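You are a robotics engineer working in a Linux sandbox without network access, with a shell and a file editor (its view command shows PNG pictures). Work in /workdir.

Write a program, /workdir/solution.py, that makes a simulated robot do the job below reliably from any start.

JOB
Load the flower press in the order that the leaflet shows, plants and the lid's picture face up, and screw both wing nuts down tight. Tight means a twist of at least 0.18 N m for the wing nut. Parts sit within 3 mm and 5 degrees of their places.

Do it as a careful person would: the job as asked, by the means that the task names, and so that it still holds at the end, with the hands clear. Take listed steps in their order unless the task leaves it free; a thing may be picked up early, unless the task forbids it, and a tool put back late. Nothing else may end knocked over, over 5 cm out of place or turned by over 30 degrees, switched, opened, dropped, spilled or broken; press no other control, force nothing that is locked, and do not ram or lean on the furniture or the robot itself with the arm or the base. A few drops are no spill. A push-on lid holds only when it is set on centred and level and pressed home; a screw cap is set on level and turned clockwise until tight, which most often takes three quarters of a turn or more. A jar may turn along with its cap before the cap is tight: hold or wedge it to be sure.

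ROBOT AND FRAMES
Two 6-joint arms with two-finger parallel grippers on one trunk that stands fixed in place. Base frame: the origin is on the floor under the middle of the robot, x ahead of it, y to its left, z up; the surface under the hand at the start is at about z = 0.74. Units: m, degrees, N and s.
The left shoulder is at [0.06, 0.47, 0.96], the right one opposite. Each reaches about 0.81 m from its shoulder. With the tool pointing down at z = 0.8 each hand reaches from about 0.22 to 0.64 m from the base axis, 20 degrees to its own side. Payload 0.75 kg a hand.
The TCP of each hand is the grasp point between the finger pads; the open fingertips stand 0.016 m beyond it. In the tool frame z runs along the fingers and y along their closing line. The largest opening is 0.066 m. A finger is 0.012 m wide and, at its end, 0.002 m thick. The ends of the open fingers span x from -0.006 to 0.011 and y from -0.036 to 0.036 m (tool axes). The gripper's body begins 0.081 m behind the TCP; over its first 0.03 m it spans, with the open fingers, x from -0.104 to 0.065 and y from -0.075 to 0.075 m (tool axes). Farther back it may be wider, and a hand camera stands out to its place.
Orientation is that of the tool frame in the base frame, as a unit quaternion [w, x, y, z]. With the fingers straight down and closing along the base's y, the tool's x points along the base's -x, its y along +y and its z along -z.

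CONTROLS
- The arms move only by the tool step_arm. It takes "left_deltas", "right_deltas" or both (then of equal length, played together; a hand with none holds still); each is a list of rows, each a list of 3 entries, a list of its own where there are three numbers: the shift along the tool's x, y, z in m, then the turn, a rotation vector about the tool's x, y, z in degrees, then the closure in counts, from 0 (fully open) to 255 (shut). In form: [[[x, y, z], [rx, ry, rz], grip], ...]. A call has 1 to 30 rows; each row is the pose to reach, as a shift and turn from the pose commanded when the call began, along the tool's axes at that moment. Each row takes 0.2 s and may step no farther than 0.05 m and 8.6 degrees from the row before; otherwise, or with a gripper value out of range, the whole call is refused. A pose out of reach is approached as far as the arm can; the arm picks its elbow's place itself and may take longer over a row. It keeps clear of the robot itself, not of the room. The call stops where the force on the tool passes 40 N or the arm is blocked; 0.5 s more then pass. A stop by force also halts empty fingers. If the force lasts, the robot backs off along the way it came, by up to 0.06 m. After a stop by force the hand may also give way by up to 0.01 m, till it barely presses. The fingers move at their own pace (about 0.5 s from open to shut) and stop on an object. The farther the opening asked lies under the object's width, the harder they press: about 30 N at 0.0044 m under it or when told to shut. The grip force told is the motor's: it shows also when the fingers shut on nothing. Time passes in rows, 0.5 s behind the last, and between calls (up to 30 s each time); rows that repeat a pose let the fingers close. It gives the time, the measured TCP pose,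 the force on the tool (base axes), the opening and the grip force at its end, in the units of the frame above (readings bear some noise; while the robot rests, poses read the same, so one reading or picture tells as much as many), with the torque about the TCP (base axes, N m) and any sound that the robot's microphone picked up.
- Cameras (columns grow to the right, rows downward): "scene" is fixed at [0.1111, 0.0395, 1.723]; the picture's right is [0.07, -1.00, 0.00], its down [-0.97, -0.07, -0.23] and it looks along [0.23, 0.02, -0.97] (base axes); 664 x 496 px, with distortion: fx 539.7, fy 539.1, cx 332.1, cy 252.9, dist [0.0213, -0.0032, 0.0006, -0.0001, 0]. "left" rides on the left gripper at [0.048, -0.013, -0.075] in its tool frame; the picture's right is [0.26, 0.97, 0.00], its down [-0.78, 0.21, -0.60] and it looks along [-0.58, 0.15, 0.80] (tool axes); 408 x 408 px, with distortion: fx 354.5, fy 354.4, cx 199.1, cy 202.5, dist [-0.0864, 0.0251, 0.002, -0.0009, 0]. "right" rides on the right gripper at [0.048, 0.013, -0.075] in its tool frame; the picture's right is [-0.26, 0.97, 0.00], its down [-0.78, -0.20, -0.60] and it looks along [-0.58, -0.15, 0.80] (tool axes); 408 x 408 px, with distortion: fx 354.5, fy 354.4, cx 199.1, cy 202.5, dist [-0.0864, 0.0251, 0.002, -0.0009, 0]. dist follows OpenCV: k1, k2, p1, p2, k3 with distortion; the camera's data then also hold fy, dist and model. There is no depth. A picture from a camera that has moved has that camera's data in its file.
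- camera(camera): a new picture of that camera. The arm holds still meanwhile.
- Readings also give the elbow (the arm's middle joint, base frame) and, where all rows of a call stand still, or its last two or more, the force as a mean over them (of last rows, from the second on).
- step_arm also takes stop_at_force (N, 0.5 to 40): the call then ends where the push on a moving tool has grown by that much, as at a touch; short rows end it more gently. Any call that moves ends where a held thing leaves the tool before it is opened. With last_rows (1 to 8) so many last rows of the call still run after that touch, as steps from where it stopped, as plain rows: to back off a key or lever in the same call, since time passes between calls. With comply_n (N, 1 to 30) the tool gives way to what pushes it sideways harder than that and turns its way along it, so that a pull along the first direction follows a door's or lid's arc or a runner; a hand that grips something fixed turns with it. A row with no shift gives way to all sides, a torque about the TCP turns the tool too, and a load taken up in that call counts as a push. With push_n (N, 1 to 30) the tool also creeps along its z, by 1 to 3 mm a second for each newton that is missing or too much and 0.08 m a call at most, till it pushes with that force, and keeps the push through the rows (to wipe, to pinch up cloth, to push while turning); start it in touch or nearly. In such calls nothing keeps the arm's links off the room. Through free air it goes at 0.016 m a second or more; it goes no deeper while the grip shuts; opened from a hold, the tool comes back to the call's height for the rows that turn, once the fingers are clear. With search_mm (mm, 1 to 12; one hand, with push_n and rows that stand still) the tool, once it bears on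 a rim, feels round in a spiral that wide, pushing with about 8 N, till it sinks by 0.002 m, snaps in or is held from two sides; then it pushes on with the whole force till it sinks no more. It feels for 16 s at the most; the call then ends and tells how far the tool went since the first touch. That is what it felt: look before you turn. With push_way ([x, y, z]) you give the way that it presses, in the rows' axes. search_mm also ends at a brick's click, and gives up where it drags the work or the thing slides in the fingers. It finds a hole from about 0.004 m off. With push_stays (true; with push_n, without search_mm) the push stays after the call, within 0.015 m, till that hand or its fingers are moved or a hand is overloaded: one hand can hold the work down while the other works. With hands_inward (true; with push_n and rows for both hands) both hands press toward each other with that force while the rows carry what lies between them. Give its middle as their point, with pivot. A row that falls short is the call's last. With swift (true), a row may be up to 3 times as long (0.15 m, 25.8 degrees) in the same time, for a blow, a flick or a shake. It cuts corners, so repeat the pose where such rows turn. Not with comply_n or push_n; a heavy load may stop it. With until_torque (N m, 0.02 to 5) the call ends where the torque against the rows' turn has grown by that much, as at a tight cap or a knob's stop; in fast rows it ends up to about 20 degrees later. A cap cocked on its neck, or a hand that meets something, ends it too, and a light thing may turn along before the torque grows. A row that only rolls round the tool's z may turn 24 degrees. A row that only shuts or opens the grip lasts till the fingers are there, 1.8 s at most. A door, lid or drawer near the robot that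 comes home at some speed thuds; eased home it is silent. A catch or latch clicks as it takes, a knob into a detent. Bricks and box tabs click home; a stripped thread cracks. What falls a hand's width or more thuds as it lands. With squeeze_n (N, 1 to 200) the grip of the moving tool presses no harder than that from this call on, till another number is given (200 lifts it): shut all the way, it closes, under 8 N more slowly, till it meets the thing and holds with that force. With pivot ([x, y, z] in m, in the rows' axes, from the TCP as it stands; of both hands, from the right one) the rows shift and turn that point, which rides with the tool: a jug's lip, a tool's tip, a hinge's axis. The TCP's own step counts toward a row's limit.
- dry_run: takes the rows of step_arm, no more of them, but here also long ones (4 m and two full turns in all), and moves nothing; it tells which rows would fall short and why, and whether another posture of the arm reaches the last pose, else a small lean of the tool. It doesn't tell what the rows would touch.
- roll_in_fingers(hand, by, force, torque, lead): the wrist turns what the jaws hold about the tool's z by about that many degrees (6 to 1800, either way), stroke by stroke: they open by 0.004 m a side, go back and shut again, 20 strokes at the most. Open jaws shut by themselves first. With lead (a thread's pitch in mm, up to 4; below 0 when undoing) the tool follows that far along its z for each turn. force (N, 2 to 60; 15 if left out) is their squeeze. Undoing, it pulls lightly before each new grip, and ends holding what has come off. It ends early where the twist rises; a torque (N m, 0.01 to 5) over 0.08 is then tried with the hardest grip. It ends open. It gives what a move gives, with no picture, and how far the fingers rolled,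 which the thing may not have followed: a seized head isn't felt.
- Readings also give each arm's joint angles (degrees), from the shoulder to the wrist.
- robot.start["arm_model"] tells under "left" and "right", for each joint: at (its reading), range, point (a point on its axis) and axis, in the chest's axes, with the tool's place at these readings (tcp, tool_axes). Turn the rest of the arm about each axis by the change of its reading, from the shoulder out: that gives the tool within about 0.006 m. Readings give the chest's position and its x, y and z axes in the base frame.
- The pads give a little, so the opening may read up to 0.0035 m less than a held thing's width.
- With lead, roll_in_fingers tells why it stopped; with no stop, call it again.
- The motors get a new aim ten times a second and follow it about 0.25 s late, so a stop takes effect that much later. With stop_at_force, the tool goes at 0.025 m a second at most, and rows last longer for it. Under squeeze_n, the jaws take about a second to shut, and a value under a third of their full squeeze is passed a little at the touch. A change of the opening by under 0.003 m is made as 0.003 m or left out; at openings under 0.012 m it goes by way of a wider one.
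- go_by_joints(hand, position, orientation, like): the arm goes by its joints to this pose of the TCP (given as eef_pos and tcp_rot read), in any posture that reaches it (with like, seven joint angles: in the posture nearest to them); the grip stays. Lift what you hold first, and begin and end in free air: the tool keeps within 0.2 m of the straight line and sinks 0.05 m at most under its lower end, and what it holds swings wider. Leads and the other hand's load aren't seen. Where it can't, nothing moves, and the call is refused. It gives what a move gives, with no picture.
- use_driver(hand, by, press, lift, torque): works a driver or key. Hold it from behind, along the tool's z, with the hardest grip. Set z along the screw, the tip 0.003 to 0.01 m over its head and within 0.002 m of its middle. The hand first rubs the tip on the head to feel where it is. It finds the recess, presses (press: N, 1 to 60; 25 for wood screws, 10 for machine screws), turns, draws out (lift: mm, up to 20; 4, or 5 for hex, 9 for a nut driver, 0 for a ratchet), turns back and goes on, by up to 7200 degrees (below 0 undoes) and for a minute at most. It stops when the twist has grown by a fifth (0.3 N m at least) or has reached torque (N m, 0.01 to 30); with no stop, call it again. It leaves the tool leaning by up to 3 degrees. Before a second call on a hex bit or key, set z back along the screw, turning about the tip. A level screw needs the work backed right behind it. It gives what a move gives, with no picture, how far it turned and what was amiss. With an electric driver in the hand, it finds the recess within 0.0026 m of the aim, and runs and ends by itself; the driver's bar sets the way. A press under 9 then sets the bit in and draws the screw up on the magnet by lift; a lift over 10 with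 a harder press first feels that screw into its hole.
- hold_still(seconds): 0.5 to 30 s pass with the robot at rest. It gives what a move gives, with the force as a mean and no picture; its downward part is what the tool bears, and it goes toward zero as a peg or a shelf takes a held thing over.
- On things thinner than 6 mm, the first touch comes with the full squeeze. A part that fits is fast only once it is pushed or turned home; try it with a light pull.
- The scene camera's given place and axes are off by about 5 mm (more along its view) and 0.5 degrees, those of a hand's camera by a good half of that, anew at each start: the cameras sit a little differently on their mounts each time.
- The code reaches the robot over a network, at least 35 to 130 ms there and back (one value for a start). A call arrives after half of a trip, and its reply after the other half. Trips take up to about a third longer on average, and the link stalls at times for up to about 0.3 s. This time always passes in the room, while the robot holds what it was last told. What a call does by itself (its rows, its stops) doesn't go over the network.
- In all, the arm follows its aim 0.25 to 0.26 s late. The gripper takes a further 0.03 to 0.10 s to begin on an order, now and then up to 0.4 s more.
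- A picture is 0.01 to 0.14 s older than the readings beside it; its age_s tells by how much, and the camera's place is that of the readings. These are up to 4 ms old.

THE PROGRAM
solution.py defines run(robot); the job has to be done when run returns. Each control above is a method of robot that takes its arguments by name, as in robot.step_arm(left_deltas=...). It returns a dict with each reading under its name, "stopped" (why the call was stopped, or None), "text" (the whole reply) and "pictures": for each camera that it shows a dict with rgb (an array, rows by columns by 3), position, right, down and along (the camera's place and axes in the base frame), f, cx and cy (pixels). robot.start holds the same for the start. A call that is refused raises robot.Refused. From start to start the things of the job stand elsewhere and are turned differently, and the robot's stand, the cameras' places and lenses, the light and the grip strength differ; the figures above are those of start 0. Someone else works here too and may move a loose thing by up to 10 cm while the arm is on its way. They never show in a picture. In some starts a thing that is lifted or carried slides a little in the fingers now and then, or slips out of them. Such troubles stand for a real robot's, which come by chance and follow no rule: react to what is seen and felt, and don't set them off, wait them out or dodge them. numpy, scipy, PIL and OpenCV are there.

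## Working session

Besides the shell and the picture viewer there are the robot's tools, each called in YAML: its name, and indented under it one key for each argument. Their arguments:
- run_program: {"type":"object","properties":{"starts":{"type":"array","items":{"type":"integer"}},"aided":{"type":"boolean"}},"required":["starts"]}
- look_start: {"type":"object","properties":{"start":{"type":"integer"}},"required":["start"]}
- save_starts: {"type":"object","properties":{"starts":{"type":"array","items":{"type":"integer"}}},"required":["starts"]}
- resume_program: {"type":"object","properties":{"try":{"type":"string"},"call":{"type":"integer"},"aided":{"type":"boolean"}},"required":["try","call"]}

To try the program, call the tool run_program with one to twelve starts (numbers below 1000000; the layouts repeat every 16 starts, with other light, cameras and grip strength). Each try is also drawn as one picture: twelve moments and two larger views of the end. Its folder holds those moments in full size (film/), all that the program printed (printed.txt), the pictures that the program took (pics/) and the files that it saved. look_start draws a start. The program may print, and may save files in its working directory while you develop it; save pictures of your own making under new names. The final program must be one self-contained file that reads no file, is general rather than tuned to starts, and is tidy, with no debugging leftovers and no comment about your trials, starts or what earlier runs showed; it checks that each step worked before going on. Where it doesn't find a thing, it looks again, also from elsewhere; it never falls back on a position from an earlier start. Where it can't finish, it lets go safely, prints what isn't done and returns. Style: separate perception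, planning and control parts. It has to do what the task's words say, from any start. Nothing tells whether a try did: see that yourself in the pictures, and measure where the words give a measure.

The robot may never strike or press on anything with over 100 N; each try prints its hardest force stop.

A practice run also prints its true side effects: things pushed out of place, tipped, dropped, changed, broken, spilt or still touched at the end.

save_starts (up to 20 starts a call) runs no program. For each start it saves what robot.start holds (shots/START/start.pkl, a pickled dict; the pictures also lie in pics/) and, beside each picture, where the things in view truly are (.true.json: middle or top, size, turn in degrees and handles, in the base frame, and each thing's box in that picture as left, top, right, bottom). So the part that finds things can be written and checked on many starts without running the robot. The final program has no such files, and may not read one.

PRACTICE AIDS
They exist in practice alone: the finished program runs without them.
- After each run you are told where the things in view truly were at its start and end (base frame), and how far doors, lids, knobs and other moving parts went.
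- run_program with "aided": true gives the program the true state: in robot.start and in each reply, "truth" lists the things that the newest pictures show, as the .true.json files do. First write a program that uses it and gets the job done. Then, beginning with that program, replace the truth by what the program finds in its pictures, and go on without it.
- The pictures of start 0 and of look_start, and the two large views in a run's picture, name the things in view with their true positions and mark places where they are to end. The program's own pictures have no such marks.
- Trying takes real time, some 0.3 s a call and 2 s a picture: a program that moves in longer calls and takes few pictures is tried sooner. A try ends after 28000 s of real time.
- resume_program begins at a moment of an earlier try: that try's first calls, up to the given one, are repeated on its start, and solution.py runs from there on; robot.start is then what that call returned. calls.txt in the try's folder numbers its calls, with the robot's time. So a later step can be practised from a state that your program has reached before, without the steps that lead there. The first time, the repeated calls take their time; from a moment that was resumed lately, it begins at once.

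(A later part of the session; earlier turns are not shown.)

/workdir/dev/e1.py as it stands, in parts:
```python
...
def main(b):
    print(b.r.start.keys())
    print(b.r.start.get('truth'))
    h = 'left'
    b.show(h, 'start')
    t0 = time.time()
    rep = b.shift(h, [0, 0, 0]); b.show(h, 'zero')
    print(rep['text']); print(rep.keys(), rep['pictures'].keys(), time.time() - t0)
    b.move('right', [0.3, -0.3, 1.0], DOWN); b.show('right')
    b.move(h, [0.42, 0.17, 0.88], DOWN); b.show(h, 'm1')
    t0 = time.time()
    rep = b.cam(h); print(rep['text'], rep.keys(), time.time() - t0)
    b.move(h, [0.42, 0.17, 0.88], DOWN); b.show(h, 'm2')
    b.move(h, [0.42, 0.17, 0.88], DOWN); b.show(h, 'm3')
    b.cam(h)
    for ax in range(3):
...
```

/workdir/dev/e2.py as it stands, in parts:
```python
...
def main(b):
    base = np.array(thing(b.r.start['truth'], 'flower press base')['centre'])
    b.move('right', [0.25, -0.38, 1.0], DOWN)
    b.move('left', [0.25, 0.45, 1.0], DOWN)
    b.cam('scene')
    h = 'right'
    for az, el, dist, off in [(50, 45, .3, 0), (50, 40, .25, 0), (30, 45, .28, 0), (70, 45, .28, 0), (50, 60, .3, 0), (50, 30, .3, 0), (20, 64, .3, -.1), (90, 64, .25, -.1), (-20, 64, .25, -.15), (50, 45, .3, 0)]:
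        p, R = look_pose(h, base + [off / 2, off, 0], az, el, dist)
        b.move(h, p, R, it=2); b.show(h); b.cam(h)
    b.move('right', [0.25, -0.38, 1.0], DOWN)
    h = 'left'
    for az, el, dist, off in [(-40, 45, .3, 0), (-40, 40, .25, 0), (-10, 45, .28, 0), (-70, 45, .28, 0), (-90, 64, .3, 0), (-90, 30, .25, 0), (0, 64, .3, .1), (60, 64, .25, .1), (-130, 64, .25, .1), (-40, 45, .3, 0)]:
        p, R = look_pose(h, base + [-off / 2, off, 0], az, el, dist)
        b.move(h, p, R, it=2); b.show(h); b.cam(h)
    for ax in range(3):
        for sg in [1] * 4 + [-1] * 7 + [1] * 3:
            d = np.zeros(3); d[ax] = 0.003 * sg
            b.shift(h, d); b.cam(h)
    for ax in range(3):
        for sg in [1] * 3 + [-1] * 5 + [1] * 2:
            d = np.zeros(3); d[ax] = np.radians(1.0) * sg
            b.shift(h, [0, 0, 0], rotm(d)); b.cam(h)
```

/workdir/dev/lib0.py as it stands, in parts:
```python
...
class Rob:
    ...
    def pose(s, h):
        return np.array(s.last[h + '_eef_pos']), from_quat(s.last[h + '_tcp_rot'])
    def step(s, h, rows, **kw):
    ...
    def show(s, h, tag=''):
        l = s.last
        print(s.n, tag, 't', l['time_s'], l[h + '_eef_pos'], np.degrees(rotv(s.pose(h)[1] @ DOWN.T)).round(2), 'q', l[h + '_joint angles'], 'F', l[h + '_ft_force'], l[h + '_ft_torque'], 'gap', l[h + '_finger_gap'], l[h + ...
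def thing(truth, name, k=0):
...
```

View /workdir/view/m.png

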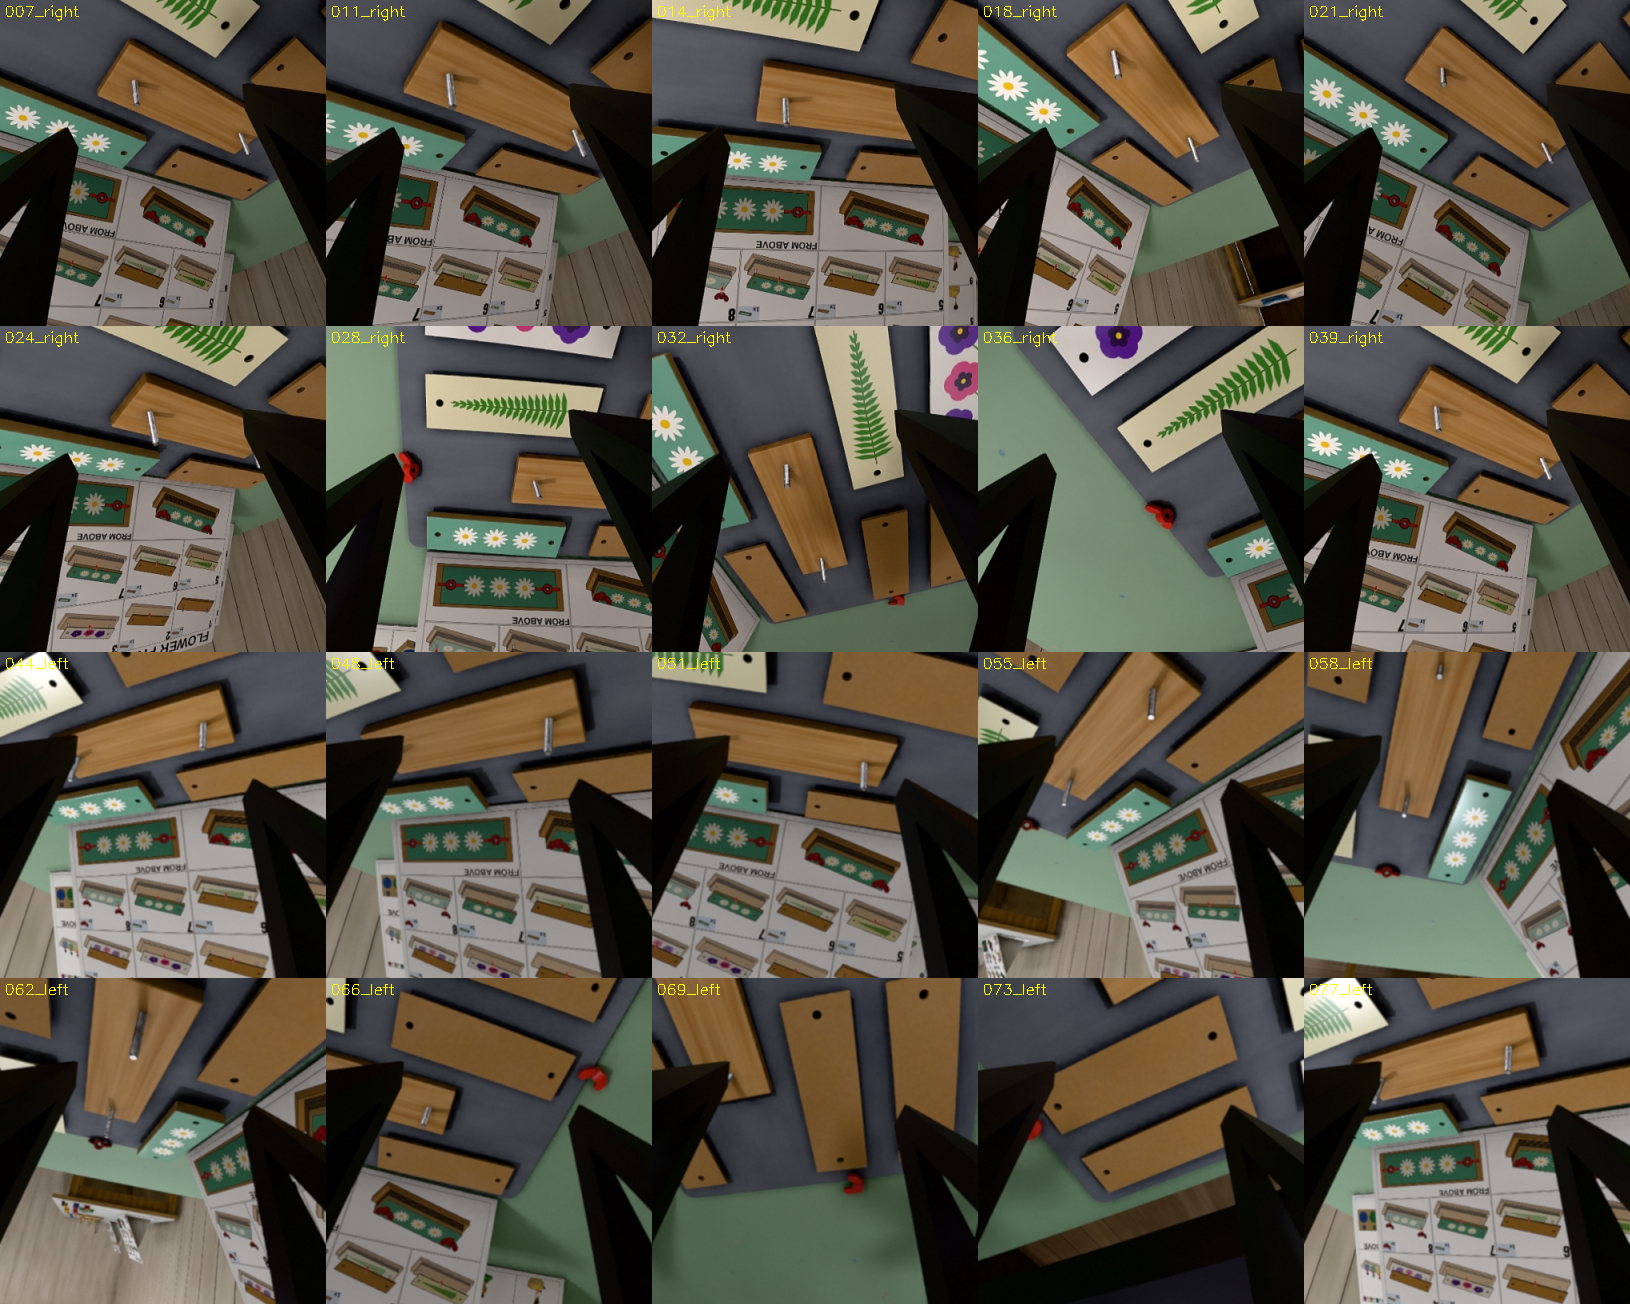

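```bash
cd /workdir; cat > dev/vis0.py <<'EOF'
import numpy as np, cv2, pickle, json, glob
from scipy.spatial.transform import Rotation as Rot
np.set_printoptions(precision=3, suppress=True, linewidth=200)
def rotm(v): return Rot.from_rotvec(v).as_matrix()
def rotv(R): return Rot.from_matrix(R).as_rotvec()
def from_quat(q): return Rot.from_quat([q[1], q[2], q[3], q[0]]).as_matrix()
def Rz(d): return rotm([0, 0, np.radians(d)])
def Ry(d): return rotm([0, np.radians(d), 0])
def Rx(d): return rotm([np.radians(d), 0, 0])
def pose(R=np.eye(3), p=(0,0,0)):
    T=np.eye(4);T[:3,:3]=R;T[:3,3]=p;return T
def apply(T,X): return X@T[:3,:3].T+T[:3,3]
inv=np.linalg.inv
def nudged(T,d):
    return pose(rotm(d[3:])@T[:3,:3],T[:3,3]+d[:3])
def diff(A,B):
    return np.r_[A[:3,3]-B[:3,3],rotv(A[:3,:3]@B[:3,:3].T)]
def mmdeg(d): return np.r_[d[:3]*1000,np.degrees(d[3:])]
class View:
    def __init__(s,pic):
        R=np.column_stack([pic['right'],pic['down'],pic['along']]);u,_,vt=np.linalg.svd(R)
        s.pose=pose(u@vt,pic['position']); s.read=s.pose.copy()
        s.rgb=pic['rgb']; s.img=pic['rgb'].astype(np.float32)
        s.f=np.array([pic['f'],pic['fy']]); s.c=np.array([pic['cx'],pic['cy']]); s.dist=np.array(pic['dist'],float)
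        s.h,s.w=s.rgb.shape[:2]; s.sigma=None; s.prior=s.pose.copy()
    def pix(s,C):
        z=np.maximum(C[...,2],1e-3); x=np.clip(C[...,0]/z,-1.2,1.2); y=np.clip(C[...,1]/z,-1.2,1.2)
        k1,k2,p1,p2,k3=s.dist; r2=x*x+y*y; g=1+r2*(k1+r2*(k2+r2*k3))
        return np.stack([x*g+2*p1*x*y+p2*(r2+2*x*x),y*g+p1*(r2+2*y*y)+2*p2*x*y],-1)*s.f+s.c
    def project(s,X): return s.pix((X-s.pose[:3,3])@s.pose[:3,:3])
    def inside(s,uv,m=2): return (uv[...,0]>m)&(uv[...,0]<s.w-1-m)&(uv[...,1]>m)&(uv[...,1]<s.h-1-m)
    def sample(s,img,uv):
        uv=uv.astype(np.float32); return cv2.remap(img,uv[...,0],uv[...,1],cv2.INTER_LINEAR,borderMode=cv2.BORDER_REPLICATE)
def rect(l,w,z,step=0.004,inset=0.003):
    P=[];N=[]
    for ax,half,other in((0,l/2,w/2),(1,w/2,l/2)):
        t=np.linspace(-other+inset,other-inset,int(2*other/step))
        for sg in(-1,1):
            p=np.zeros((len(t),3));p[:,ax]=sg*half;p[:,1-ax]=t;p[:,2]=z
            n=np.zeros((len(t),3));n[:,ax]=sg;P.append(p);N.append(n)
    return np.vstack(P),np.vstack(N)
def circle(c,r,n=12,sg=-1):
    a=np.arange(n)*2*np.pi/n;d=np.c_[np.cos(a),np.sin(a),0*a]
    return np.asarray(c)+r*d,sg*d
HOLE=0.075;HR=0.0035;BASE_T=0.012
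class Body:
    def __init__(s,kind,T,size):
        s.kind=kind;s.pose=T;s.prior=T.copy();s.sigma=None;s.size=np.array(size)
        parts=[rect(size[0],size[1],0,inset=0.02 if kind=='board' else 0.003)]
        s.nrect=len(parts[0][0])
        if kind in('card','pansy','fern','lid'):
            parts+=[circle([x,0,0],HR) for x in(-HOLE,HOLE)]
        s.P=np.vstack([p for p,n in parts]);s.N=np.vstack([n for p,n in parts])
        s.T=np.cross([0,0,1],s.N)
    def blocks(s,eye,X):
        e=apply(inv(s.pose),eye);d=apply(inv(s.pose),X)-e
        lo=np.array([-s.size[0]/2-.001,-s.size[1]/2-.001,-s.size[2]]);hi=np.array([s.size[0]/2+.001,s.size[1]/2+.001,0])
        with np.errstate(divide='ignore',invalid='ignore'):
            a=(lo-e)/d;b=(hi-e)/d
        t0=np.minimum(a,b).max(1);t1=np.maximum(a,b).min(1)
        return (t0<t1)&(t0<0.995)&(t1>0)
def samples(v,b,bodies):
    X=apply(b.pose,b.P);R=b.pose[:3,:3]
    u=v.project(X);t=v.project(X+1e-4*b.T@R.T)-u;o=v.project(X+1e-4*b.N@R.T)-u
    n=np.c_[t[:,1],-t[:,0]];n/=np.linalg.norm(n,axis=1)[:,None]+1e-12;n*=np.sign((n*o).sum(1))[:,None]
    ok=v.inside(u,4)&(((X-v.pose[:3,3])@v.pose[:3,2])>0.02)
    for q in bodies:
        if q is not b and q.kind!='board': ok&=~q.blocks(v.pose[:3,3],X)
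    return X,u,n,ok
def measure(v,b,bodies,L):
    X,u,n,ok=samples(v,b,bodies)
    if L>4: ok[b.nrect:]=False
    idx=np.flatnonzero(ok)
    if len(idx)==0: return None
    u=u[idx];n=n[idx];t=np.c_[-n[:,1],n[:,0]]
    k=np.arange(-L-2.5,L+2.51,0.5)
    prof=sum(v.sample(v.img,u[:,None]+k[None,:,None]*n[:,None]+s*t[:,None]) for s in(-1,0,1))/3
    d=(prof[:,3:]+prof[:,2:-1]-prof[:,1:-2]-prof[:,:-3])/2; kk=k[1:-2]+.25
    g=np.linalg.norm(d,axis=2)
    m=4
    if b.kind!='board':
        ins=prof[:,:len(kk)-2*m]
        ref=np.median(prof[:,:max(2,len(k)//2-4)].reshape(-1,3),0)
        g=g*(d.sum(2)<0)
    gc=g[:,m:-m];pk=(gc>=g[:,m-1:-m-1])&(gc>g[:,m+1:len(kk)-m+1])
    sc=gc*pk*np.exp(-.5*(kk[m:-m]/(L*.8))**2)
    j=sc.argmax(1);i=np.arange(len(j));good=sc[i,j]>5;j=j+m
    a,c,e=g[i,j-1],g[i,j],g[i,j+1]
    off=kk[j]+.5*.5*(a-e)/np.minimum(a-2*c+e,-1e-6)
    return dict(v=v,b=b,idx=idx[good],n=n[good],u=(u+off[:,None]*n)[good],g=c[good])
def solve(views,bodies,Ls=(8,5,3,2,2,1.5),targets=None):
    free=[x for x in list(views)+list(bodies) if x.sigma is not None];col={id(x):6*i for i,x in enumerate(free)}
    for L in Ls:
        M=[m for v in views for b in (targets or bodies) if (m:=measure(v,b,bodies,L)) is not None]
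        for it in range(3):
            H=np.zeros((6*len(free),)*2);gv=np.zeros(len(H))
            for x in free:
                c=col[id(x)];H[c:c+6,c:c+6]+=np.diag(1/x.sigma**2);gv[c:c+6]+=diff(x.prior,x.pose)/x.sigma**2
            for m in M:
                v,b=m['v'],m['b'];X=apply(b.pose,b.P[m['idx']]);C=(X-v.pose[:3,3])@v.pose[:3,:3]
                r=((m['u']-v.pix(C))*m['n']).sum(1);m['r']=r
                nf=m['n']*v.f/C[:,2:];a=np.c_[nf,-(nf*C[:,:2]).sum(1)/C[:,2]]@v.pose[:3,:3].T
                w=1/(1+(r/max(0.4,L/4))**2)**2/max(0.5,L/3)**2
                if b.kind=='board': w=w*0.3
                J=np.zeros((len(r),len(H)))
                for x,sg in((b,1),(v,-1)):
                    if id(x) in col: J[:,col[id(x)]:col[id(x)]+6]=sg*np.c_[a,np.cross(X-x.pose[:3,3],a)]
                H+=J.T@(J*w[:,None]);gv+=J.T@(w*r)
            d=np.linalg.solve(H,gv)
            for x in free: x.pose=nudged(x.pose,d[col[id(x)]:col[id(x)]+6])
    C=inv(H)
    for x in free: x.sd=np.sqrt(np.diag(C))[col[id(x)]:col[id(x)]+6]
    return M
def search(v,bodies,pivot,sig,rng=np.random.default_rng(0),N=4000):
    S=[samples(v,b,bodies) for b in bodies if b.kind!='board']
    X=np.vstack([s[0][:b.nrect:2] for s,b in zip(S,[b for b in bodies if b.kind!='board'])]);n=np.vstack([s[2][:b.nrect:2] for s,b in zip(S,[b for b in bodies if b.kind!='board'])])
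    k=v.inside(v.project(X),-40);X=X[k];n=n[k]
    gray=np.sqrt(v.img.max(2)); T0=v.pose.copy()
    D=rng.normal(size=(N,6))*sig
    for sb,keep,sp in((7,60,.3),(4,30,.12),(2.5,15,.05),(1.5,5,0)):
        g=cv2.GaussianBlur(gray,(0,0),sb);G=np.dstack([cv2.Sobel(g,cv2.CV_32F,1,0),cv2.Sobel(g,cv2.CV_32F,0,1)])*sb/8
        G/=np.linalg.norm(G,axis=2,keepdims=True)+0.5
        R=Rot.from_rotvec(D[:,3:]).as_matrix()
        p=pivot+D[:,:3]+R@(T0[:3,3]-pivot);Rc=R@T0[:3,:3]
        u=v.pix((X[None]-p[:,None])@Rc)
        sc=(-(v.sample(G,u)*n).sum(2)*v.inside(u)).clip(0).__pow__(2).sum(1)-.5*((D/sig)**2).sum(1)*.2
        o=np.argsort(-sc)[:keep];best=pose(Rc[o[0]],p[o[0]])
        D=np.repeat(D[o],1500//keep,0);D=D+rng.normal(size=D.shape)*sig*sp
    v.pose=best
def draw(v,bodies,M=None,sc=2):
    im=cv2.resize((255*(v.rgb[:,:,::-1]/255)**.75).astype(np.uint8),None,fx=sc,fy=sc,interpolation=cv2.INTER_CUBIC)
    for b in bodies:
        X,u,n,ok=samples(v,b,bodies)
        for q in u[ok]: cv2.circle(im,tuple(np.round(((q+.5)*sc-.5)*16).astype(int)),12,(255,255,0),-1,cv2.LINE_AA,4)
        if b.kind=='base':
            for x in(-HOLE,HOLE):
                for z in (0,0.046-BASE_T):
                    for q in v.project(apply(b.pose,circle([x,0,z],0.0025,8)[0])): cv2.circle(im,tuple(np.round(((q+.5)*sc-.5)*16).astype(int)),10,(255,0,255),-1,cv2.LINE_AA,4)
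    return im
KIND={'flower press base':'base','corrugated card':'card','pansy blotter':'pansy','fern blotter':'fern','flower press lid':'lid','flower press board':'board'}
def bodies_from_truth(th):
    B=[]
    for t in th:
        k=KIND.get(t['name'])
        if not k: continue
        sz=list(t['size']);z=t['foot_top_z'][1]
        if k=='base': sz[2]=BASE_T;z=0.746+BASE_T
        if k=='board': sz[2]=0.006;z=0.746
        B.append(Body(k,pose(Rz(t['yaw']),[*t['centre'][:2],z]),sz))
    return B
def load(run):
    start,log=pickle.load(open(glob.glob(f'/workdir/runs/{run}')[0]+'/log.pkl','rb'))
    last=dict(start);out=[]
    for name,kw,rep in log:
        last.update(rep)
        if name=='cam':
            v=View(rep['pictures'][kw['c']]);v.name=kw['c']
            if v.name!='scene':
                v.tcp=pose(from_quat(last[v.name+'_tcp_rot']),last[v.name+'_eef_pos']);v.q=np.array(last[v.name+'_joint angles'])
            v.last=dict(last);out.append(v)
    return start,log,out
EOF
cat > dev/t1.py <<'EOF'
from vis0 import *
import sys,time
start,log,V=load(sys.argv[1])
B=bodies_from_truth(start['truth'])
V=V[:21]
for v in V:
    t0=time.time()
    v.sigma=np.r_[[.02]*3,[.1]*3]
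    if v.name!='scene': search(v,B,v.tcp[:3,3],np.r_[[.007]*3,[.05]*3])
    M=solve([v],B)
    r=np.concatenate([m['r'] for m in M])
    print(v.name,len(r),(abs(r)<.7).sum(),round(time.time()-t0,2))
for b in B:
    if b.kind not in('base','board'): b.sigma=np.array([.001,.001,1e-5,1e-5,1e-5,.02])
M=solve(V,B,(3,2,2,1.5))
for v in V[1:]:
    T=v.pose@inv(v.read)@v.tcp
    print(v.name,v.q,mmdeg(diff(T,v.tcp)).round(1),mmdeg(v.sd).round(2))
for b in B: print(b.kind,mmdeg(diff(b.pose,b.prior)))
ims=[draw(v,B) for v in (V[1],V[4],V[8],V[12],V[14],V[16])]
cv2.imwrite('/workdir/view/a.png',cv2.resize(np.vstack([np.hstack(ims[:3]),np.hstack(ims[3:])]),None,fx=.8,fy=.8,interpolation=cv2.INTER_AREA))
pickle.dump((V,B,M),open('/tmp/fit_'+sys.argv[1]+'.pkl','wb'))
EOF
cd dev; python3 t1.py 004_start3
```

```text
scene 1380 1210 0.08
right 504 432 0.27
right 405 360 0.24
right 381 334 0.27
right 509 455 0.28
right 532 460 0.27
right 415 355 0.29
right 538 488 0.3
right 809 749 0.4
right 285 261 0.19
right 516 436 0.27
left 440 393 0.28
left 361 341 0.24
left 388 359 0.26
left 426 365 0.29
left 548 474 0.35
left 415 355 0.29
left 528 349 0.26
left 397 316 0.23
left 338 283 0.19
left 437 379 0.26
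right [56.5 30.   0.  74.4 -2.6 57.   7.4] [  0.2 -12.8   1.8   0.1   3.8  -0.8] [0.24 0.22 0.24 0.04 0.05 0.03]
right [56.4 34.7  0.  76.8 -3.3 44.5  7.6] [  2.6 -13.8   1.4   0.1   3.6  -1.2] [0.18 0.18 0.21 0.04 0.05 0.04]
right [ 63.3  37.5   0.   64.4 -12.   63.   37.8] [  1.3 -13.2   0.3  -0.8   3.8  -1. ] [0.19 0.36 0.3  0.06 0.06 0.04]
right [ 48.9  36.3   0.   66.1   8.3  60.3 -24.4] [  0.9 -12.3   4.4   1.1   3.9  -0.1] [0.25 0.16 0.19 0.04 0.05 0.03]
right [53.9 58.5  0.  15.3 -0.2 99.9  1.1] [ -1.  -13.6   4.4   0.4   3.9   1.5] [0.33 0.23 0.22 0.04 0.06 0.03]
right [ 57.9  20.3   0.  104.7 -12.6  21.4  18.4] [  5.1 -16.5  -1.9  -0.6   2.9  -2.4] [0.2  0.29 0.24 0.04 0.04 0.05]
right [57.9 32.7  0.  60.4  0.2 87.  38. ] [-1.  -8.8  5.6  0.2  4.1  0.2] [0.28 0.43 0.25 0.06 0.06 0.04]
right [ 49.   43.2   0.   50.5   0.3  86.4 -41.1] [  0.2 -11.7   5.9   1.2   4.4   0.2] [0.17 0.13 0.15 0.02 0.03 0.02]
right [59.2 32.6  0.  70.2 -0.4 78.4 79.3] [ 1.1 -6.7  5.2 -0.4  4.1 -0.6] [0.31 0.84 0.35 0.16 0.08 0.05]
right [56.5 29.5  0.  75.4 -2.2 56.1  7.3] [  0.3 -12.5   1.9   0.1   3.8  -0.8] [0.24 0.22 0.24 0.04 0.05 0.03]
left [ 42.2   1.4   0.  117.2  -0.9  42.6   2.2] [-8.2 -3.   6.3 -2.2 -1.1  3. ] [0.24 0.37 0.32 0.06 0.06 0.05]
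left [ 42.2   8.6   0.  119.6  -2.1  27.6   4. ] [-8.8 -3.6  7.2 -2.6 -0.8  2.8] [0.19 0.32 0.27 0.06 0.05 0.05]
left [ 56.9  11.1   0.  107.4 -18.4  49.8  57.5] [-10.5  -7.8   4.8  -2.9  -0.8   2.3] [0.16 0.36 0.38 0.06 0.06 0.04]
left [ 27.7  12.2   0.  105.8  17.   49.6 -52.3] [-5.2  1.9  5.2 -0.9 -1.2  3.7] [0.26 0.22 0.24 0.05 0.05 0.04]
left [ 34.4  29.5   0.   65.7  -0.1  84.6 -55.8] [-4.5 -1.5  4.2 -1.3 -2.2  3.3] [0.41 0.23 0.23 0.04 0.08 0.02]
left [  16.4   26.     0.   100.9   43.8   51.7 -101.5] [-4.   7.8  1.9  0.8 -0.1  4. ] [0.15 0.11 0.18 0.03 0.04 0.02]
left [ 43.9   3.5   0.  104.8  -0.1  71.8  44. ] [-5.  -6.1  2.2 -1.4 -1.7  3.3] [0.23 0.55 0.22 0.09 0.05 0.04]
left [ 46.   18.9   0.   91.    0.1  69.3 106. ] [-4.3 -6.8  3.6 -1.8 -2.2  3.1] [0.28 0.28 0.17 0.06 0.06 0.04]
left [ 38.4  19.8   0.   90.8  -0.1  69.6 173.3] [-0.9 -3.4  3.6 -1.5 -2.3  3.3] [0.39 0.46 0.26 0.09 0.1  0.05]
left [ 42.3   1.4   0.  117.2  -1.1  42.2   3.1] [-8.1 -3.6  6.7 -2.3 -1.1  3. ] [0.25 0.39 0.33 0.06 0.06 0.05]
base [0. 0. 0. 0. 0. 0.]
card [ 0.518 -0.184 -0.    -0.     0.    -0.096]
pansy [ 0.307  0.247 -0.    -0.    -0.    -0.033]
card [ 0.155 -0.104  0.006 -0.    -0.    -0.543]
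fern [ 0.149  0.192  0.001 -0.    -0.     0.001]
card [ 0.338 -0.118  0.006 -0.    -0.     0.52 ]
lid [ 0.26  -0.303 -0.001 -0.    -0.    -0.009]
board [0. 0. 0. 0. 0. 0.]
```

View /workdir/view/a.png

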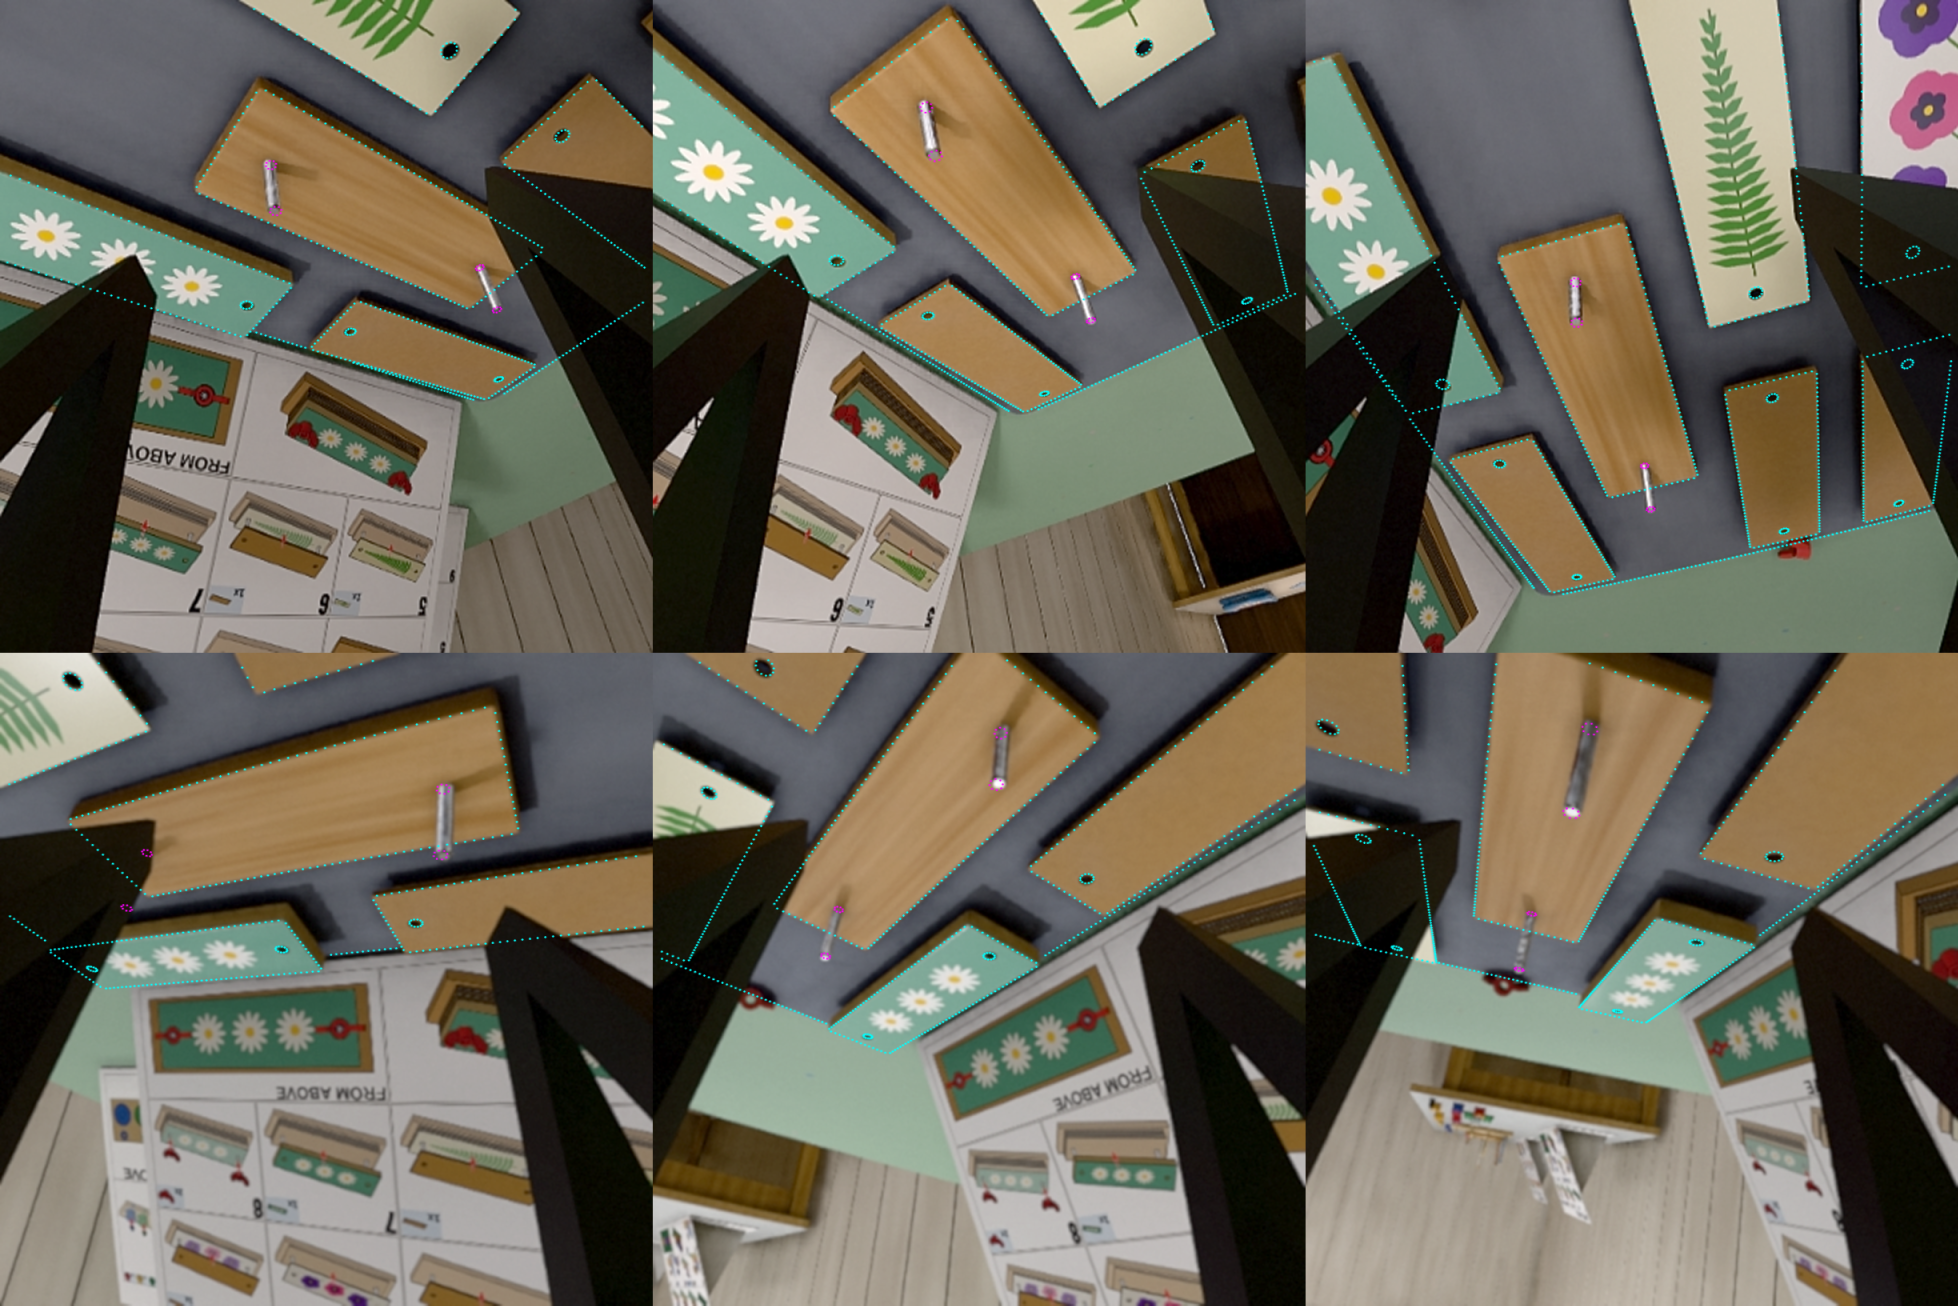

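```bash
cd /workdir/dev; cat > t2.py <<'EOF'
from vis0 import *
import sys
from scipy.optimize import least_squares
def fk(am,q,frames=False):
    T=np.eye(4);F=[]
    for j in (0,1,3,4,5,6):
        a=np.array(am['axis'][j]);a=a/np.linalg.norm(a);p=np.array(am['point'][j])+[0,0,.96]
        F.append((apply(T,p),T[:3,:3]@a))
        R=rotm(a*np.radians(q[j]-am['at'][j]));T=T@pose(R,p-R@p)
    u,_,vt=np.linalg.svd(np.array(am['tool_axes']).T)
    T=T@pose(u@vt,np.array(am['tcp'])+[0,0,.96])
    return (T,F) if frames else T
def jac(am,q):
    T,F=fk(am,q,True)
    return np.array([np.r_[np.cross(a,T[:3,3]-p),a] for p,a in F]).T
def grav(am,q):
    T,F=fk(am,q,True)
    pts=[(1,(F[1][0]+F[2][0])/2,0.8),(2,(F[2][0]+F[4][0])/2,0.8),(4,F[4][0]+.4*(T[:3,3]-F[4][0]),0.8),(5,apply(T,np.array([-.07,0,-.1])),.1)]
    return np.array([sum(np.cross(c-p,[0,0,-9.8*m])@a for k,c,m in pts if k>=j) for j,(p,a) in enumerate(F)])
if __name__=='__main__':
  for run in sys.argv[1:]:
    start,log,V=load(run)
    B=bodies_from_truth(start['truth'])
    for i,v in enumerate(V):
        v.sigma=np.r_[[.02]*3,[.1]*3]
        if i>20: v.pose=V[i-1].pose@inv(V[i-1].read)@v.read
        elif v.name!='scene': search(v,B,v.tcp[:3,3],np.r_[[.007]*3,[.05]*3])
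        solve([v],B)
    for b in B:
        if b.kind not in('base','board'): b.sigma=np.array([.001,.001,1e-5,1e-5,1e-5,.02])
    solve(V[:21],B,(3,2,2,1.5))
    for b in B: b.sigma=None
    for v in V[21:]: solve([v],B,(2,1.5))
    for v in V: v.img=None
    pickle.dump((start,V),open('/tmp/fit_'+run+'.pkl','wb'))
EOF
python3 t2.py 004_start3 004_start10
cat > t3.py <<'EOF'
from t2 import *
for run in sys.argv[1:]:
    start,V=pickle.load(open('/tmp/fit_'+run+'.pkl','rb'))
    for h in('left','right'):
        am=start['arm_model'][h]
        W=[v for v in V[:21] if v.name==h]
        print('fk err',np.abs([mmdeg(diff(fk(am,v.q),v.tcp)) for v in W]).max(0))
        def pred(x,v):
            d=np.zeros(7);d[[0,1,3,4,5,6]]=x[:6]+np.r_[0,x[12:17]]*grav(am,v.q)
            return fk(am,v.q+d)@inv(fk(am,v.q))@v.read@pose(rotm(np.radians(x[9:12])),x[6:9]/1000)
        def res(x):
            return np.r_[np.concatenate([mmdeg(diff(v.pose,pred(x,v)))/[.5,.5,.5,.1,.1,.1] for v in W]),x/np.r_[[2]*6,[2]*3,[.3]*3,[.5]*5]]
        x=least_squares(res,np.zeros(17)).x
        print(run,h,x[:6],x[6:12],x[12:])
        for v in W+([v for v in V[21:]] if h=='left' else []):
            T=v.pose@inv(v.read)@v.tcp
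            print('  ',v.q,mmdeg(diff(T,pred(x,v)@inv(v.read)@v.tcp)).round(2))
EOF
python3 t3.py 004_start3 004_start10 | awk 'NR<=85 || NR>150 && NR<156 || /start/' | cut -c1-150
```

```text
fk err [0.408 0.517 0.435 0.145 0.157 0.143]
004_start3 left [ 0.752 -1.736  1.194 -0.35  -3.084  4.032] [-2.01   0.084 -5.274 -0.054  0.136  0.04 ] [ 0.06   0.221  0.66   0.459 -0.007]
   [ 42.2   1.4   0.  117.2  -0.9  42.6   2.2] [ 0.24 -0.85  1.26  0.15 -0.    0.07]
   [ 42.2   8.6   0.  119.6  -2.1  27.6   4. ] [ 0.48 -1.13  0.45  0.16  0.02  0.08]
   [ 56.9  11.1   0.  107.4 -18.4  49.8  57.5] [-0.59 -1.77 -0.12  0.36 -0.06  0.12]
   [ 27.7  12.2   0.  105.8  17.   49.6 -52.3] [ 0.68  1.16  0.67 -0.15  0.01 -0.02]
   [ 34.4  29.5   0.   65.7  -0.1  84.6 -55.8] [-0.65  1.82 -0.41 -0.19 -0.04  0.  ]
   [  16.4   26.     0.   100.9   43.8   51.7 -101.5] [ 0.18  3.22  0.09 -0.32 -0.09 -0.08]
   [ 43.9   3.5   0.  104.8  -0.1  71.8  44. ] [-0.2  -0.71 -1.17 -0.01  0.27  0.05]
   [ 46.   18.9   0.   91.    0.1  69.3 106. ] [-2.52  0.4  -1.48 -0.19 -0.53 -0.11]
   [ 38.4  19.8   0.   90.8  -0.1  69.6 173.3] [-2.38  0.75 -1.52 -0.02 -0.28  0.09]
   [ 42.3   1.4   0.  117.2  -1.1  42.2   3.1] [ 0.38 -1.43  1.69  0.11 -0.02  0.09]
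   [ 42.    1.4   0.  117.3  -1.   42.2   2.8] [ 0.29 -1.05  1.45  0.11 -0.01  0.04]
   [ 41.7   1.4   0.  117.2  -0.8  42.3   2.4] [ 0.91  0.13  1.9  -0.09  0.18 -0.08]
   [ 41.5   1.4   0.  116.7  -0.7  42.4   2. ] [ 1.    0.35  1.85 -0.18  0.23 -0.11]
   [ 41.    1.8   0.  116.2  -0.4  42.5   1.3] [ 0.98  0.28  1.9  -0.09  0.21 -0.09]
   [ 41.    1.8   0.  116.2  -0.4  42.5   1.3] [ 0.49 -0.62  1.84  0.07  0.05  0.01]
   [ 41.    1.8   0.  116.3  -0.6  42.5   1.6] [ 1.13 -0.05  1.84 -0.11  0.21 -0.09]
   [ 41.3   1.8   0.  116.7  -0.7  42.3   2.1] [ 0.8   0.06  1.83 -0.06  0.18 -0.07]
   [ 41.8   1.3   0.  117.2  -1.   42.3   2.7] [ 1.03  0.16  1.93 -0.19  0.25 -0.13]
   [ 42.1   0.8   0.  117.8  -1.1  42.3   3.1] [ 0.43 -1.02  1.75  0.07  0.1   0.  ]
   [ 42.5   0.5   0.  118.2  -1.3  42.2   3.5] [ 0.64 -0.61  1.76 -0.01  0.13 -0.04]
   [ 42.7   0.1   0.  118.8  -1.4  42.    3.9] [ 0.36 -0.43  1.57 -0.01  0.13 -0.08]
   [ 42.8   0.1   0.  118.8  -1.4  42.    3.9] [ 0.55 -0.51  1.29 -0.04  0.12 -0.03]
   [ 42.6   0.1   0.  118.7  -1.2  42.    3.4] [ 0.13 -1.16  1.44  0.11  0.05 -0.  ]
   [ 42.3   0.2   0.  118.3  -1.1  42.1   3.1] [ 0.64 -0.35  1.77  0.    0.15 -0.03]
   [ 41.9   0.2   0.  118.2  -0.9  42.1   2.6] [ 0.24 -0.83  1.68  0.09  0.08 -0.01]
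   [ 41.5   0.2   0.  118.3  -0.7  42.    2.1] [ 0.87 -0.3   1.49 -0.09  0.1  -0.06]
   [ 41.    0.2   0.  118.6  -0.5  42.    1.4] [ 0.9  -0.08  1.64 -0.08  0.17 -0.07]
   [ 40.8  -0.2   0.  119.1  -0.3  41.9   1. ] [ 0.75 -0.52  1.29  0.01  0.14 -0.03]
   [ 40.7  -0.2   0.  119.1  -0.3  41.9   1. ] [ 0.83 -0.14  1.49 -0.05  0.14 -0.04]
   [ 40.7  -0.2   0.  119.1  -0.4  41.9   1.2] [ 1.11 -0.17  1.57 -0.08  0.16 -0.07]
   [ 41.2  -0.2   0.  118.8  -0.7  41.9   1.9] [ 0.5  -0.32  1.8   0.05  0.12 -0.01]
   [ 41.6   0.2   0.  118.5  -0.9  42.    2.5] [ 0.21 -0.2   1.28  0.07  0.12 -0.01]
   [ 42.1   0.5   0.  117.8  -1.1  42.2   3. ] [ 0.35 -0.37  1.88  0.03  0.1   0.  ]
   [ 42.3   0.9   0.  117.5  -1.2  42.2   3.3] [-0.09 -0.38  1.48  0.11  0.08 -0.  ]
   [ 42.7   1.2   0.  117.   -1.4  42.3   3.9] [ 0.8   0.34  2.08 -0.12  0.24 -0.09]
   [ 42.7   1.3   0.  117.   -1.4  42.4   3.9] [ 0.46 -0.4   1.81 -0.    0.13 -0.02]
   [ 42.7   1.3   0.  117.   -1.3  42.3   3.5] [ 0.73  0.    2.03 -0.09  0.19 -0.07]
   [ 42.2   1.3   0.  117.3  -1.1  42.3   3. ] [ 0.11 -1.41  2.05  0.09  0.02 -0.01]
   [ 42.1   1.2   0.  117.3  -1.   42.6   2.9] [ 0.26 -0.82  1.64  0.04  0.06  0.01]
   [ 42.1   0.8   0.  117.3  -1.   43.3   2.8] [ 0.36 -0.74  1.28  0.06  0.09 -0.02]
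   [ 42.1   0.5   0.  117.3  -1.   43.8   2.8] [ 0.68 -0.58  1.42 -0.01  0.11 -0.02]
   [ 42.1   0.4   0.  116.9  -1.   44.3   2.8] [ 0.31 -1.04  1.71  0.09  0.05 -0.  ]
   [ 42.1   0.3   0.  116.9  -1.   44.    2.8] [ 0.17 -1.09  1.89  0.14  0.07  0.02]
   [ 42.1   0.3   0.  116.9  -1.   43.4   2.8] [ 0.92  0.18  1.89 -0.16  0.2  -0.11]
   [ 42.1   0.3   0.  117.1  -1.   42.8   2.8] [ 0.65  0.01  2.18 -0.1   0.23 -0.09]
   [ 42.1   0.3   0.  117.4  -1.   42.2   2.8] [ 1.05  0.32  2.17 -0.13  0.26 -0.09]
   [ 42.1   0.5   0.  117.7  -1.   41.7   2.8] [ 1.11  0.34  1.6  -0.19  0.24 -0.1 ]
   [ 42.1   0.8   0.  117.9  -0.9  41.2   2.7] [ 0.47 -0.25  2.01  0.01  0.16 -0.02]
   [ 42.1   1.1   0.  118.2  -1.   40.6   2.7] [ 0.85 -0.14  1.54 -0.06  0.19 -0.06]
   [ 42.1   1.1   0.  118.3  -1.   40.8   2.8] [ 0.74 -0.73  1.89 -0.05  0.08 -0.03]
   [ 42.1   1.1   0.  118.2  -1.   41.5   2.8] [ 0.65 -0.3   1.43 -0.09  0.15 -0.07]
   [ 42.1   1.1   0.  118.2  -1.   41.9   2.8] [ 0.35 -0.92  1.74  0.09  0.03  0.01]
   [ 42.2   1.1   0.  117.8  -2.3  42.7   3.7] [ 0.46 -0.22  1.43 -0.14  0.26  0.05]
   [ 42.5   1.1   0.  117.1  -3.5  43.9   4.5] [ 0.87 -0.02  1.35 -0.17  0.24 -0.08]
   [ 43.    1.2   0.  116.9  -4.6  44.4   5.6] [ 0.49 -0.34  1.7  -0.08  0.18 -0.05]
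   [ 43.    1.3   0.  116.7  -3.7  44.5   5.2] [ 0.63  0.25  1.12 -0.12  0.19 -0.11]
   [ 42.9   1.3   0.  116.7  -2.9  43.5   4.6] [-0.17 -0.77  1.57  0.17  0.08  0.02]
   [ 42.2   1.3   0.  117.2  -1.2  42.7   3. ] [ 0.93 -0.09  1.76 -0.06  0.14 -0.09]
   [ 41.6   1.    0.  117.9   0.3  41.4   1.4] [ 0.65 -0.34  1.5   0.1   0.15 -0.1 ]
   [ 41.3   0.9   0.  118.    1.3  40.9   0.5] [ 0.63 -0.39  1.97  0.    0.07 -0.03]
   [ 41.3   0.9   0.  118.1   0.4  41.1   1.3] [ 0.74 -0.37  2.01 -0.31  0.29 -0.31]
   [ 41.6   0.9   0.  118.1  -1.   41.9   2.5] [ 0.67 -0.36  1.58 -0.07  0.16 -0.05]
   [ 41.6   0.9   0.  117.5  -0.2  42.9   1.7] [ 0.32 -0.97  1.68  0.1   0.03  0.05]
   [ 41.3   1.    0.  116.8   1.2  44.3   0.7] [ 0.55 -0.49  1.64 -0.    0.04 -0.03]
   [ 41.1   1.2   0.  116.4   2.   45.    0. ] [ 0.57 -1.03  1.33  0.14 -0.23 -0.08]
   [ 41.    1.4   0.  116.3   1.6  44.7   0.1] [ 0.1  -0.78  1.42  0.08  0.06  0.02]
   [ 41.2   1.4   0.  116.5   0.5  43.6   1.3] [ 0.52 -0.71  2.14  0.03  0.13  0.02]
   [ 41.6   1.3   0.  117.2  -0.8  42.6   2.4] [ 0.68 -0.28  2.32  0.01  0.24 -0.07]
   [ 42.2   1.2   0.  117.5  -2.1  41.8   3.7] [ 1.09  0.12  1.62 -0.13  0.22 -0.02]
   [ 42.6   0.7   0.  118.5  -3.4  40.5   4.7] [ 1.48  1.11  2.28 -0.33  0.55  0.  ]
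   [ 42.7   0.6   0.  118.5  -3.   41.3   4.6] [ 0.68 -0.61  1.76 -0.01  0.1  -0.06]
   [ 42.3   0.6   0.  118.2  -1.3  42.    3.1] [ 0.49 -0.86  1.62  0.05  0.07 -0.  ]
   [ 42.3   0.6   0.  118.1  -1.2  42.1   3.8] [ 0.3  -0.77  1.85  0.1   0.04 -0.03]
   [ 42.3   0.6   0.  117.9  -2.3  42.5   5.5] [ 0.48 -0.2   1.66  0.07  0.1  -0.28]
   [ 42.3   0.6   0.  117.9  -2.5  42.4   6.9] [ 0.17 -0.75  1.75  0.09  0.08 -0.01]
   [ 42.3   0.6   0.  117.8  -2.5  42.4   6.3] [0.71 0.38 1.8  0.11 0.17 0.  ]
   [ 42.3   0.6   0.  117.8  -1.5  42.5   4.4] [ 0.66 -0.44  1.66 -0.01  0.09  0.01]
   [ 42.3   0.7   0.  117.8  -1.6  42.5   3.4] [-0.03 -0.8   1.64  0.1   0.09  0.04]
   [ 42.1   0.7   0.  117.8  -0.4  42.3   1.2] [ 0.18 -0.97  1.65  0.1   0.04  0.03]
   [ 41.8   0.7   0.  117.8   0.2  42.4  -0.2] [ 0.66 -0.42  1.61 -0.08  0.1  -0.04]
   [ 41.8   0.7   0.  117.8  -0.7  42.3   1.2] [ 0.92  0.63  1.59  0.08  0.12 -0.18]
   [ 41.8   0.7   0.  117.8  -0.9  42.4   2.4] [ 1.04  0.43  1.82 -0.16  0.29 -0.14]
fk err [0.659 0.563 0.654 0.139 0.08  0.114]
004_start3 right [-2.078  0.658 -0.223  3.776  2.726 -2.282] [ 0.301  1.523 -6.033 -0.396  0.288  0.144] [-0.032 -0.068  0.153 -0.343 -0.006]
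004_start10 left [ 1.035  0.792 -1.291 -2.603 -0.147 -0.421] [ 1.349  1.349 -1.59  -0.17   0.112  0.081] [-0.054  0.26  -0.15   0.514  0.   ]
   [ 42.    1.1   0.  117.7  -1.5  42.8   2.8] [ 0.13  0.24  0.68 -0.09  0.05  0.04]
   [ 42.5   1.1   0.  117.1  -3.   43.8   3.7] [ 0.08  0.02  0.45 -0.1  -0.03  0.04]
   [ 42.7   1.4   0.  116.6  -3.8  44.7   4.3] [ 0.51  0.23  0.44 -0.12  0.07  0.07]
   [ 42.7   1.4   0.  116.5  -3.4  44.    4.3] [ 0.51  0.71  0.66 -0.18  0.08 -0.03]
   [ 42.7   1.4   0.  116.7  -2.4  43.3   3.9] [ 0.39 -0.01  0.98 -0.06 -0.03  0.07]
004_start10 right [-0.334  1.349 -0.166  0.14   1.917 -0.852] [ 0.955  1.47  -1.553 -0.095  0.314  0.205] [-0.068 -0.232  1.058 -0.322 -0.   ]
```

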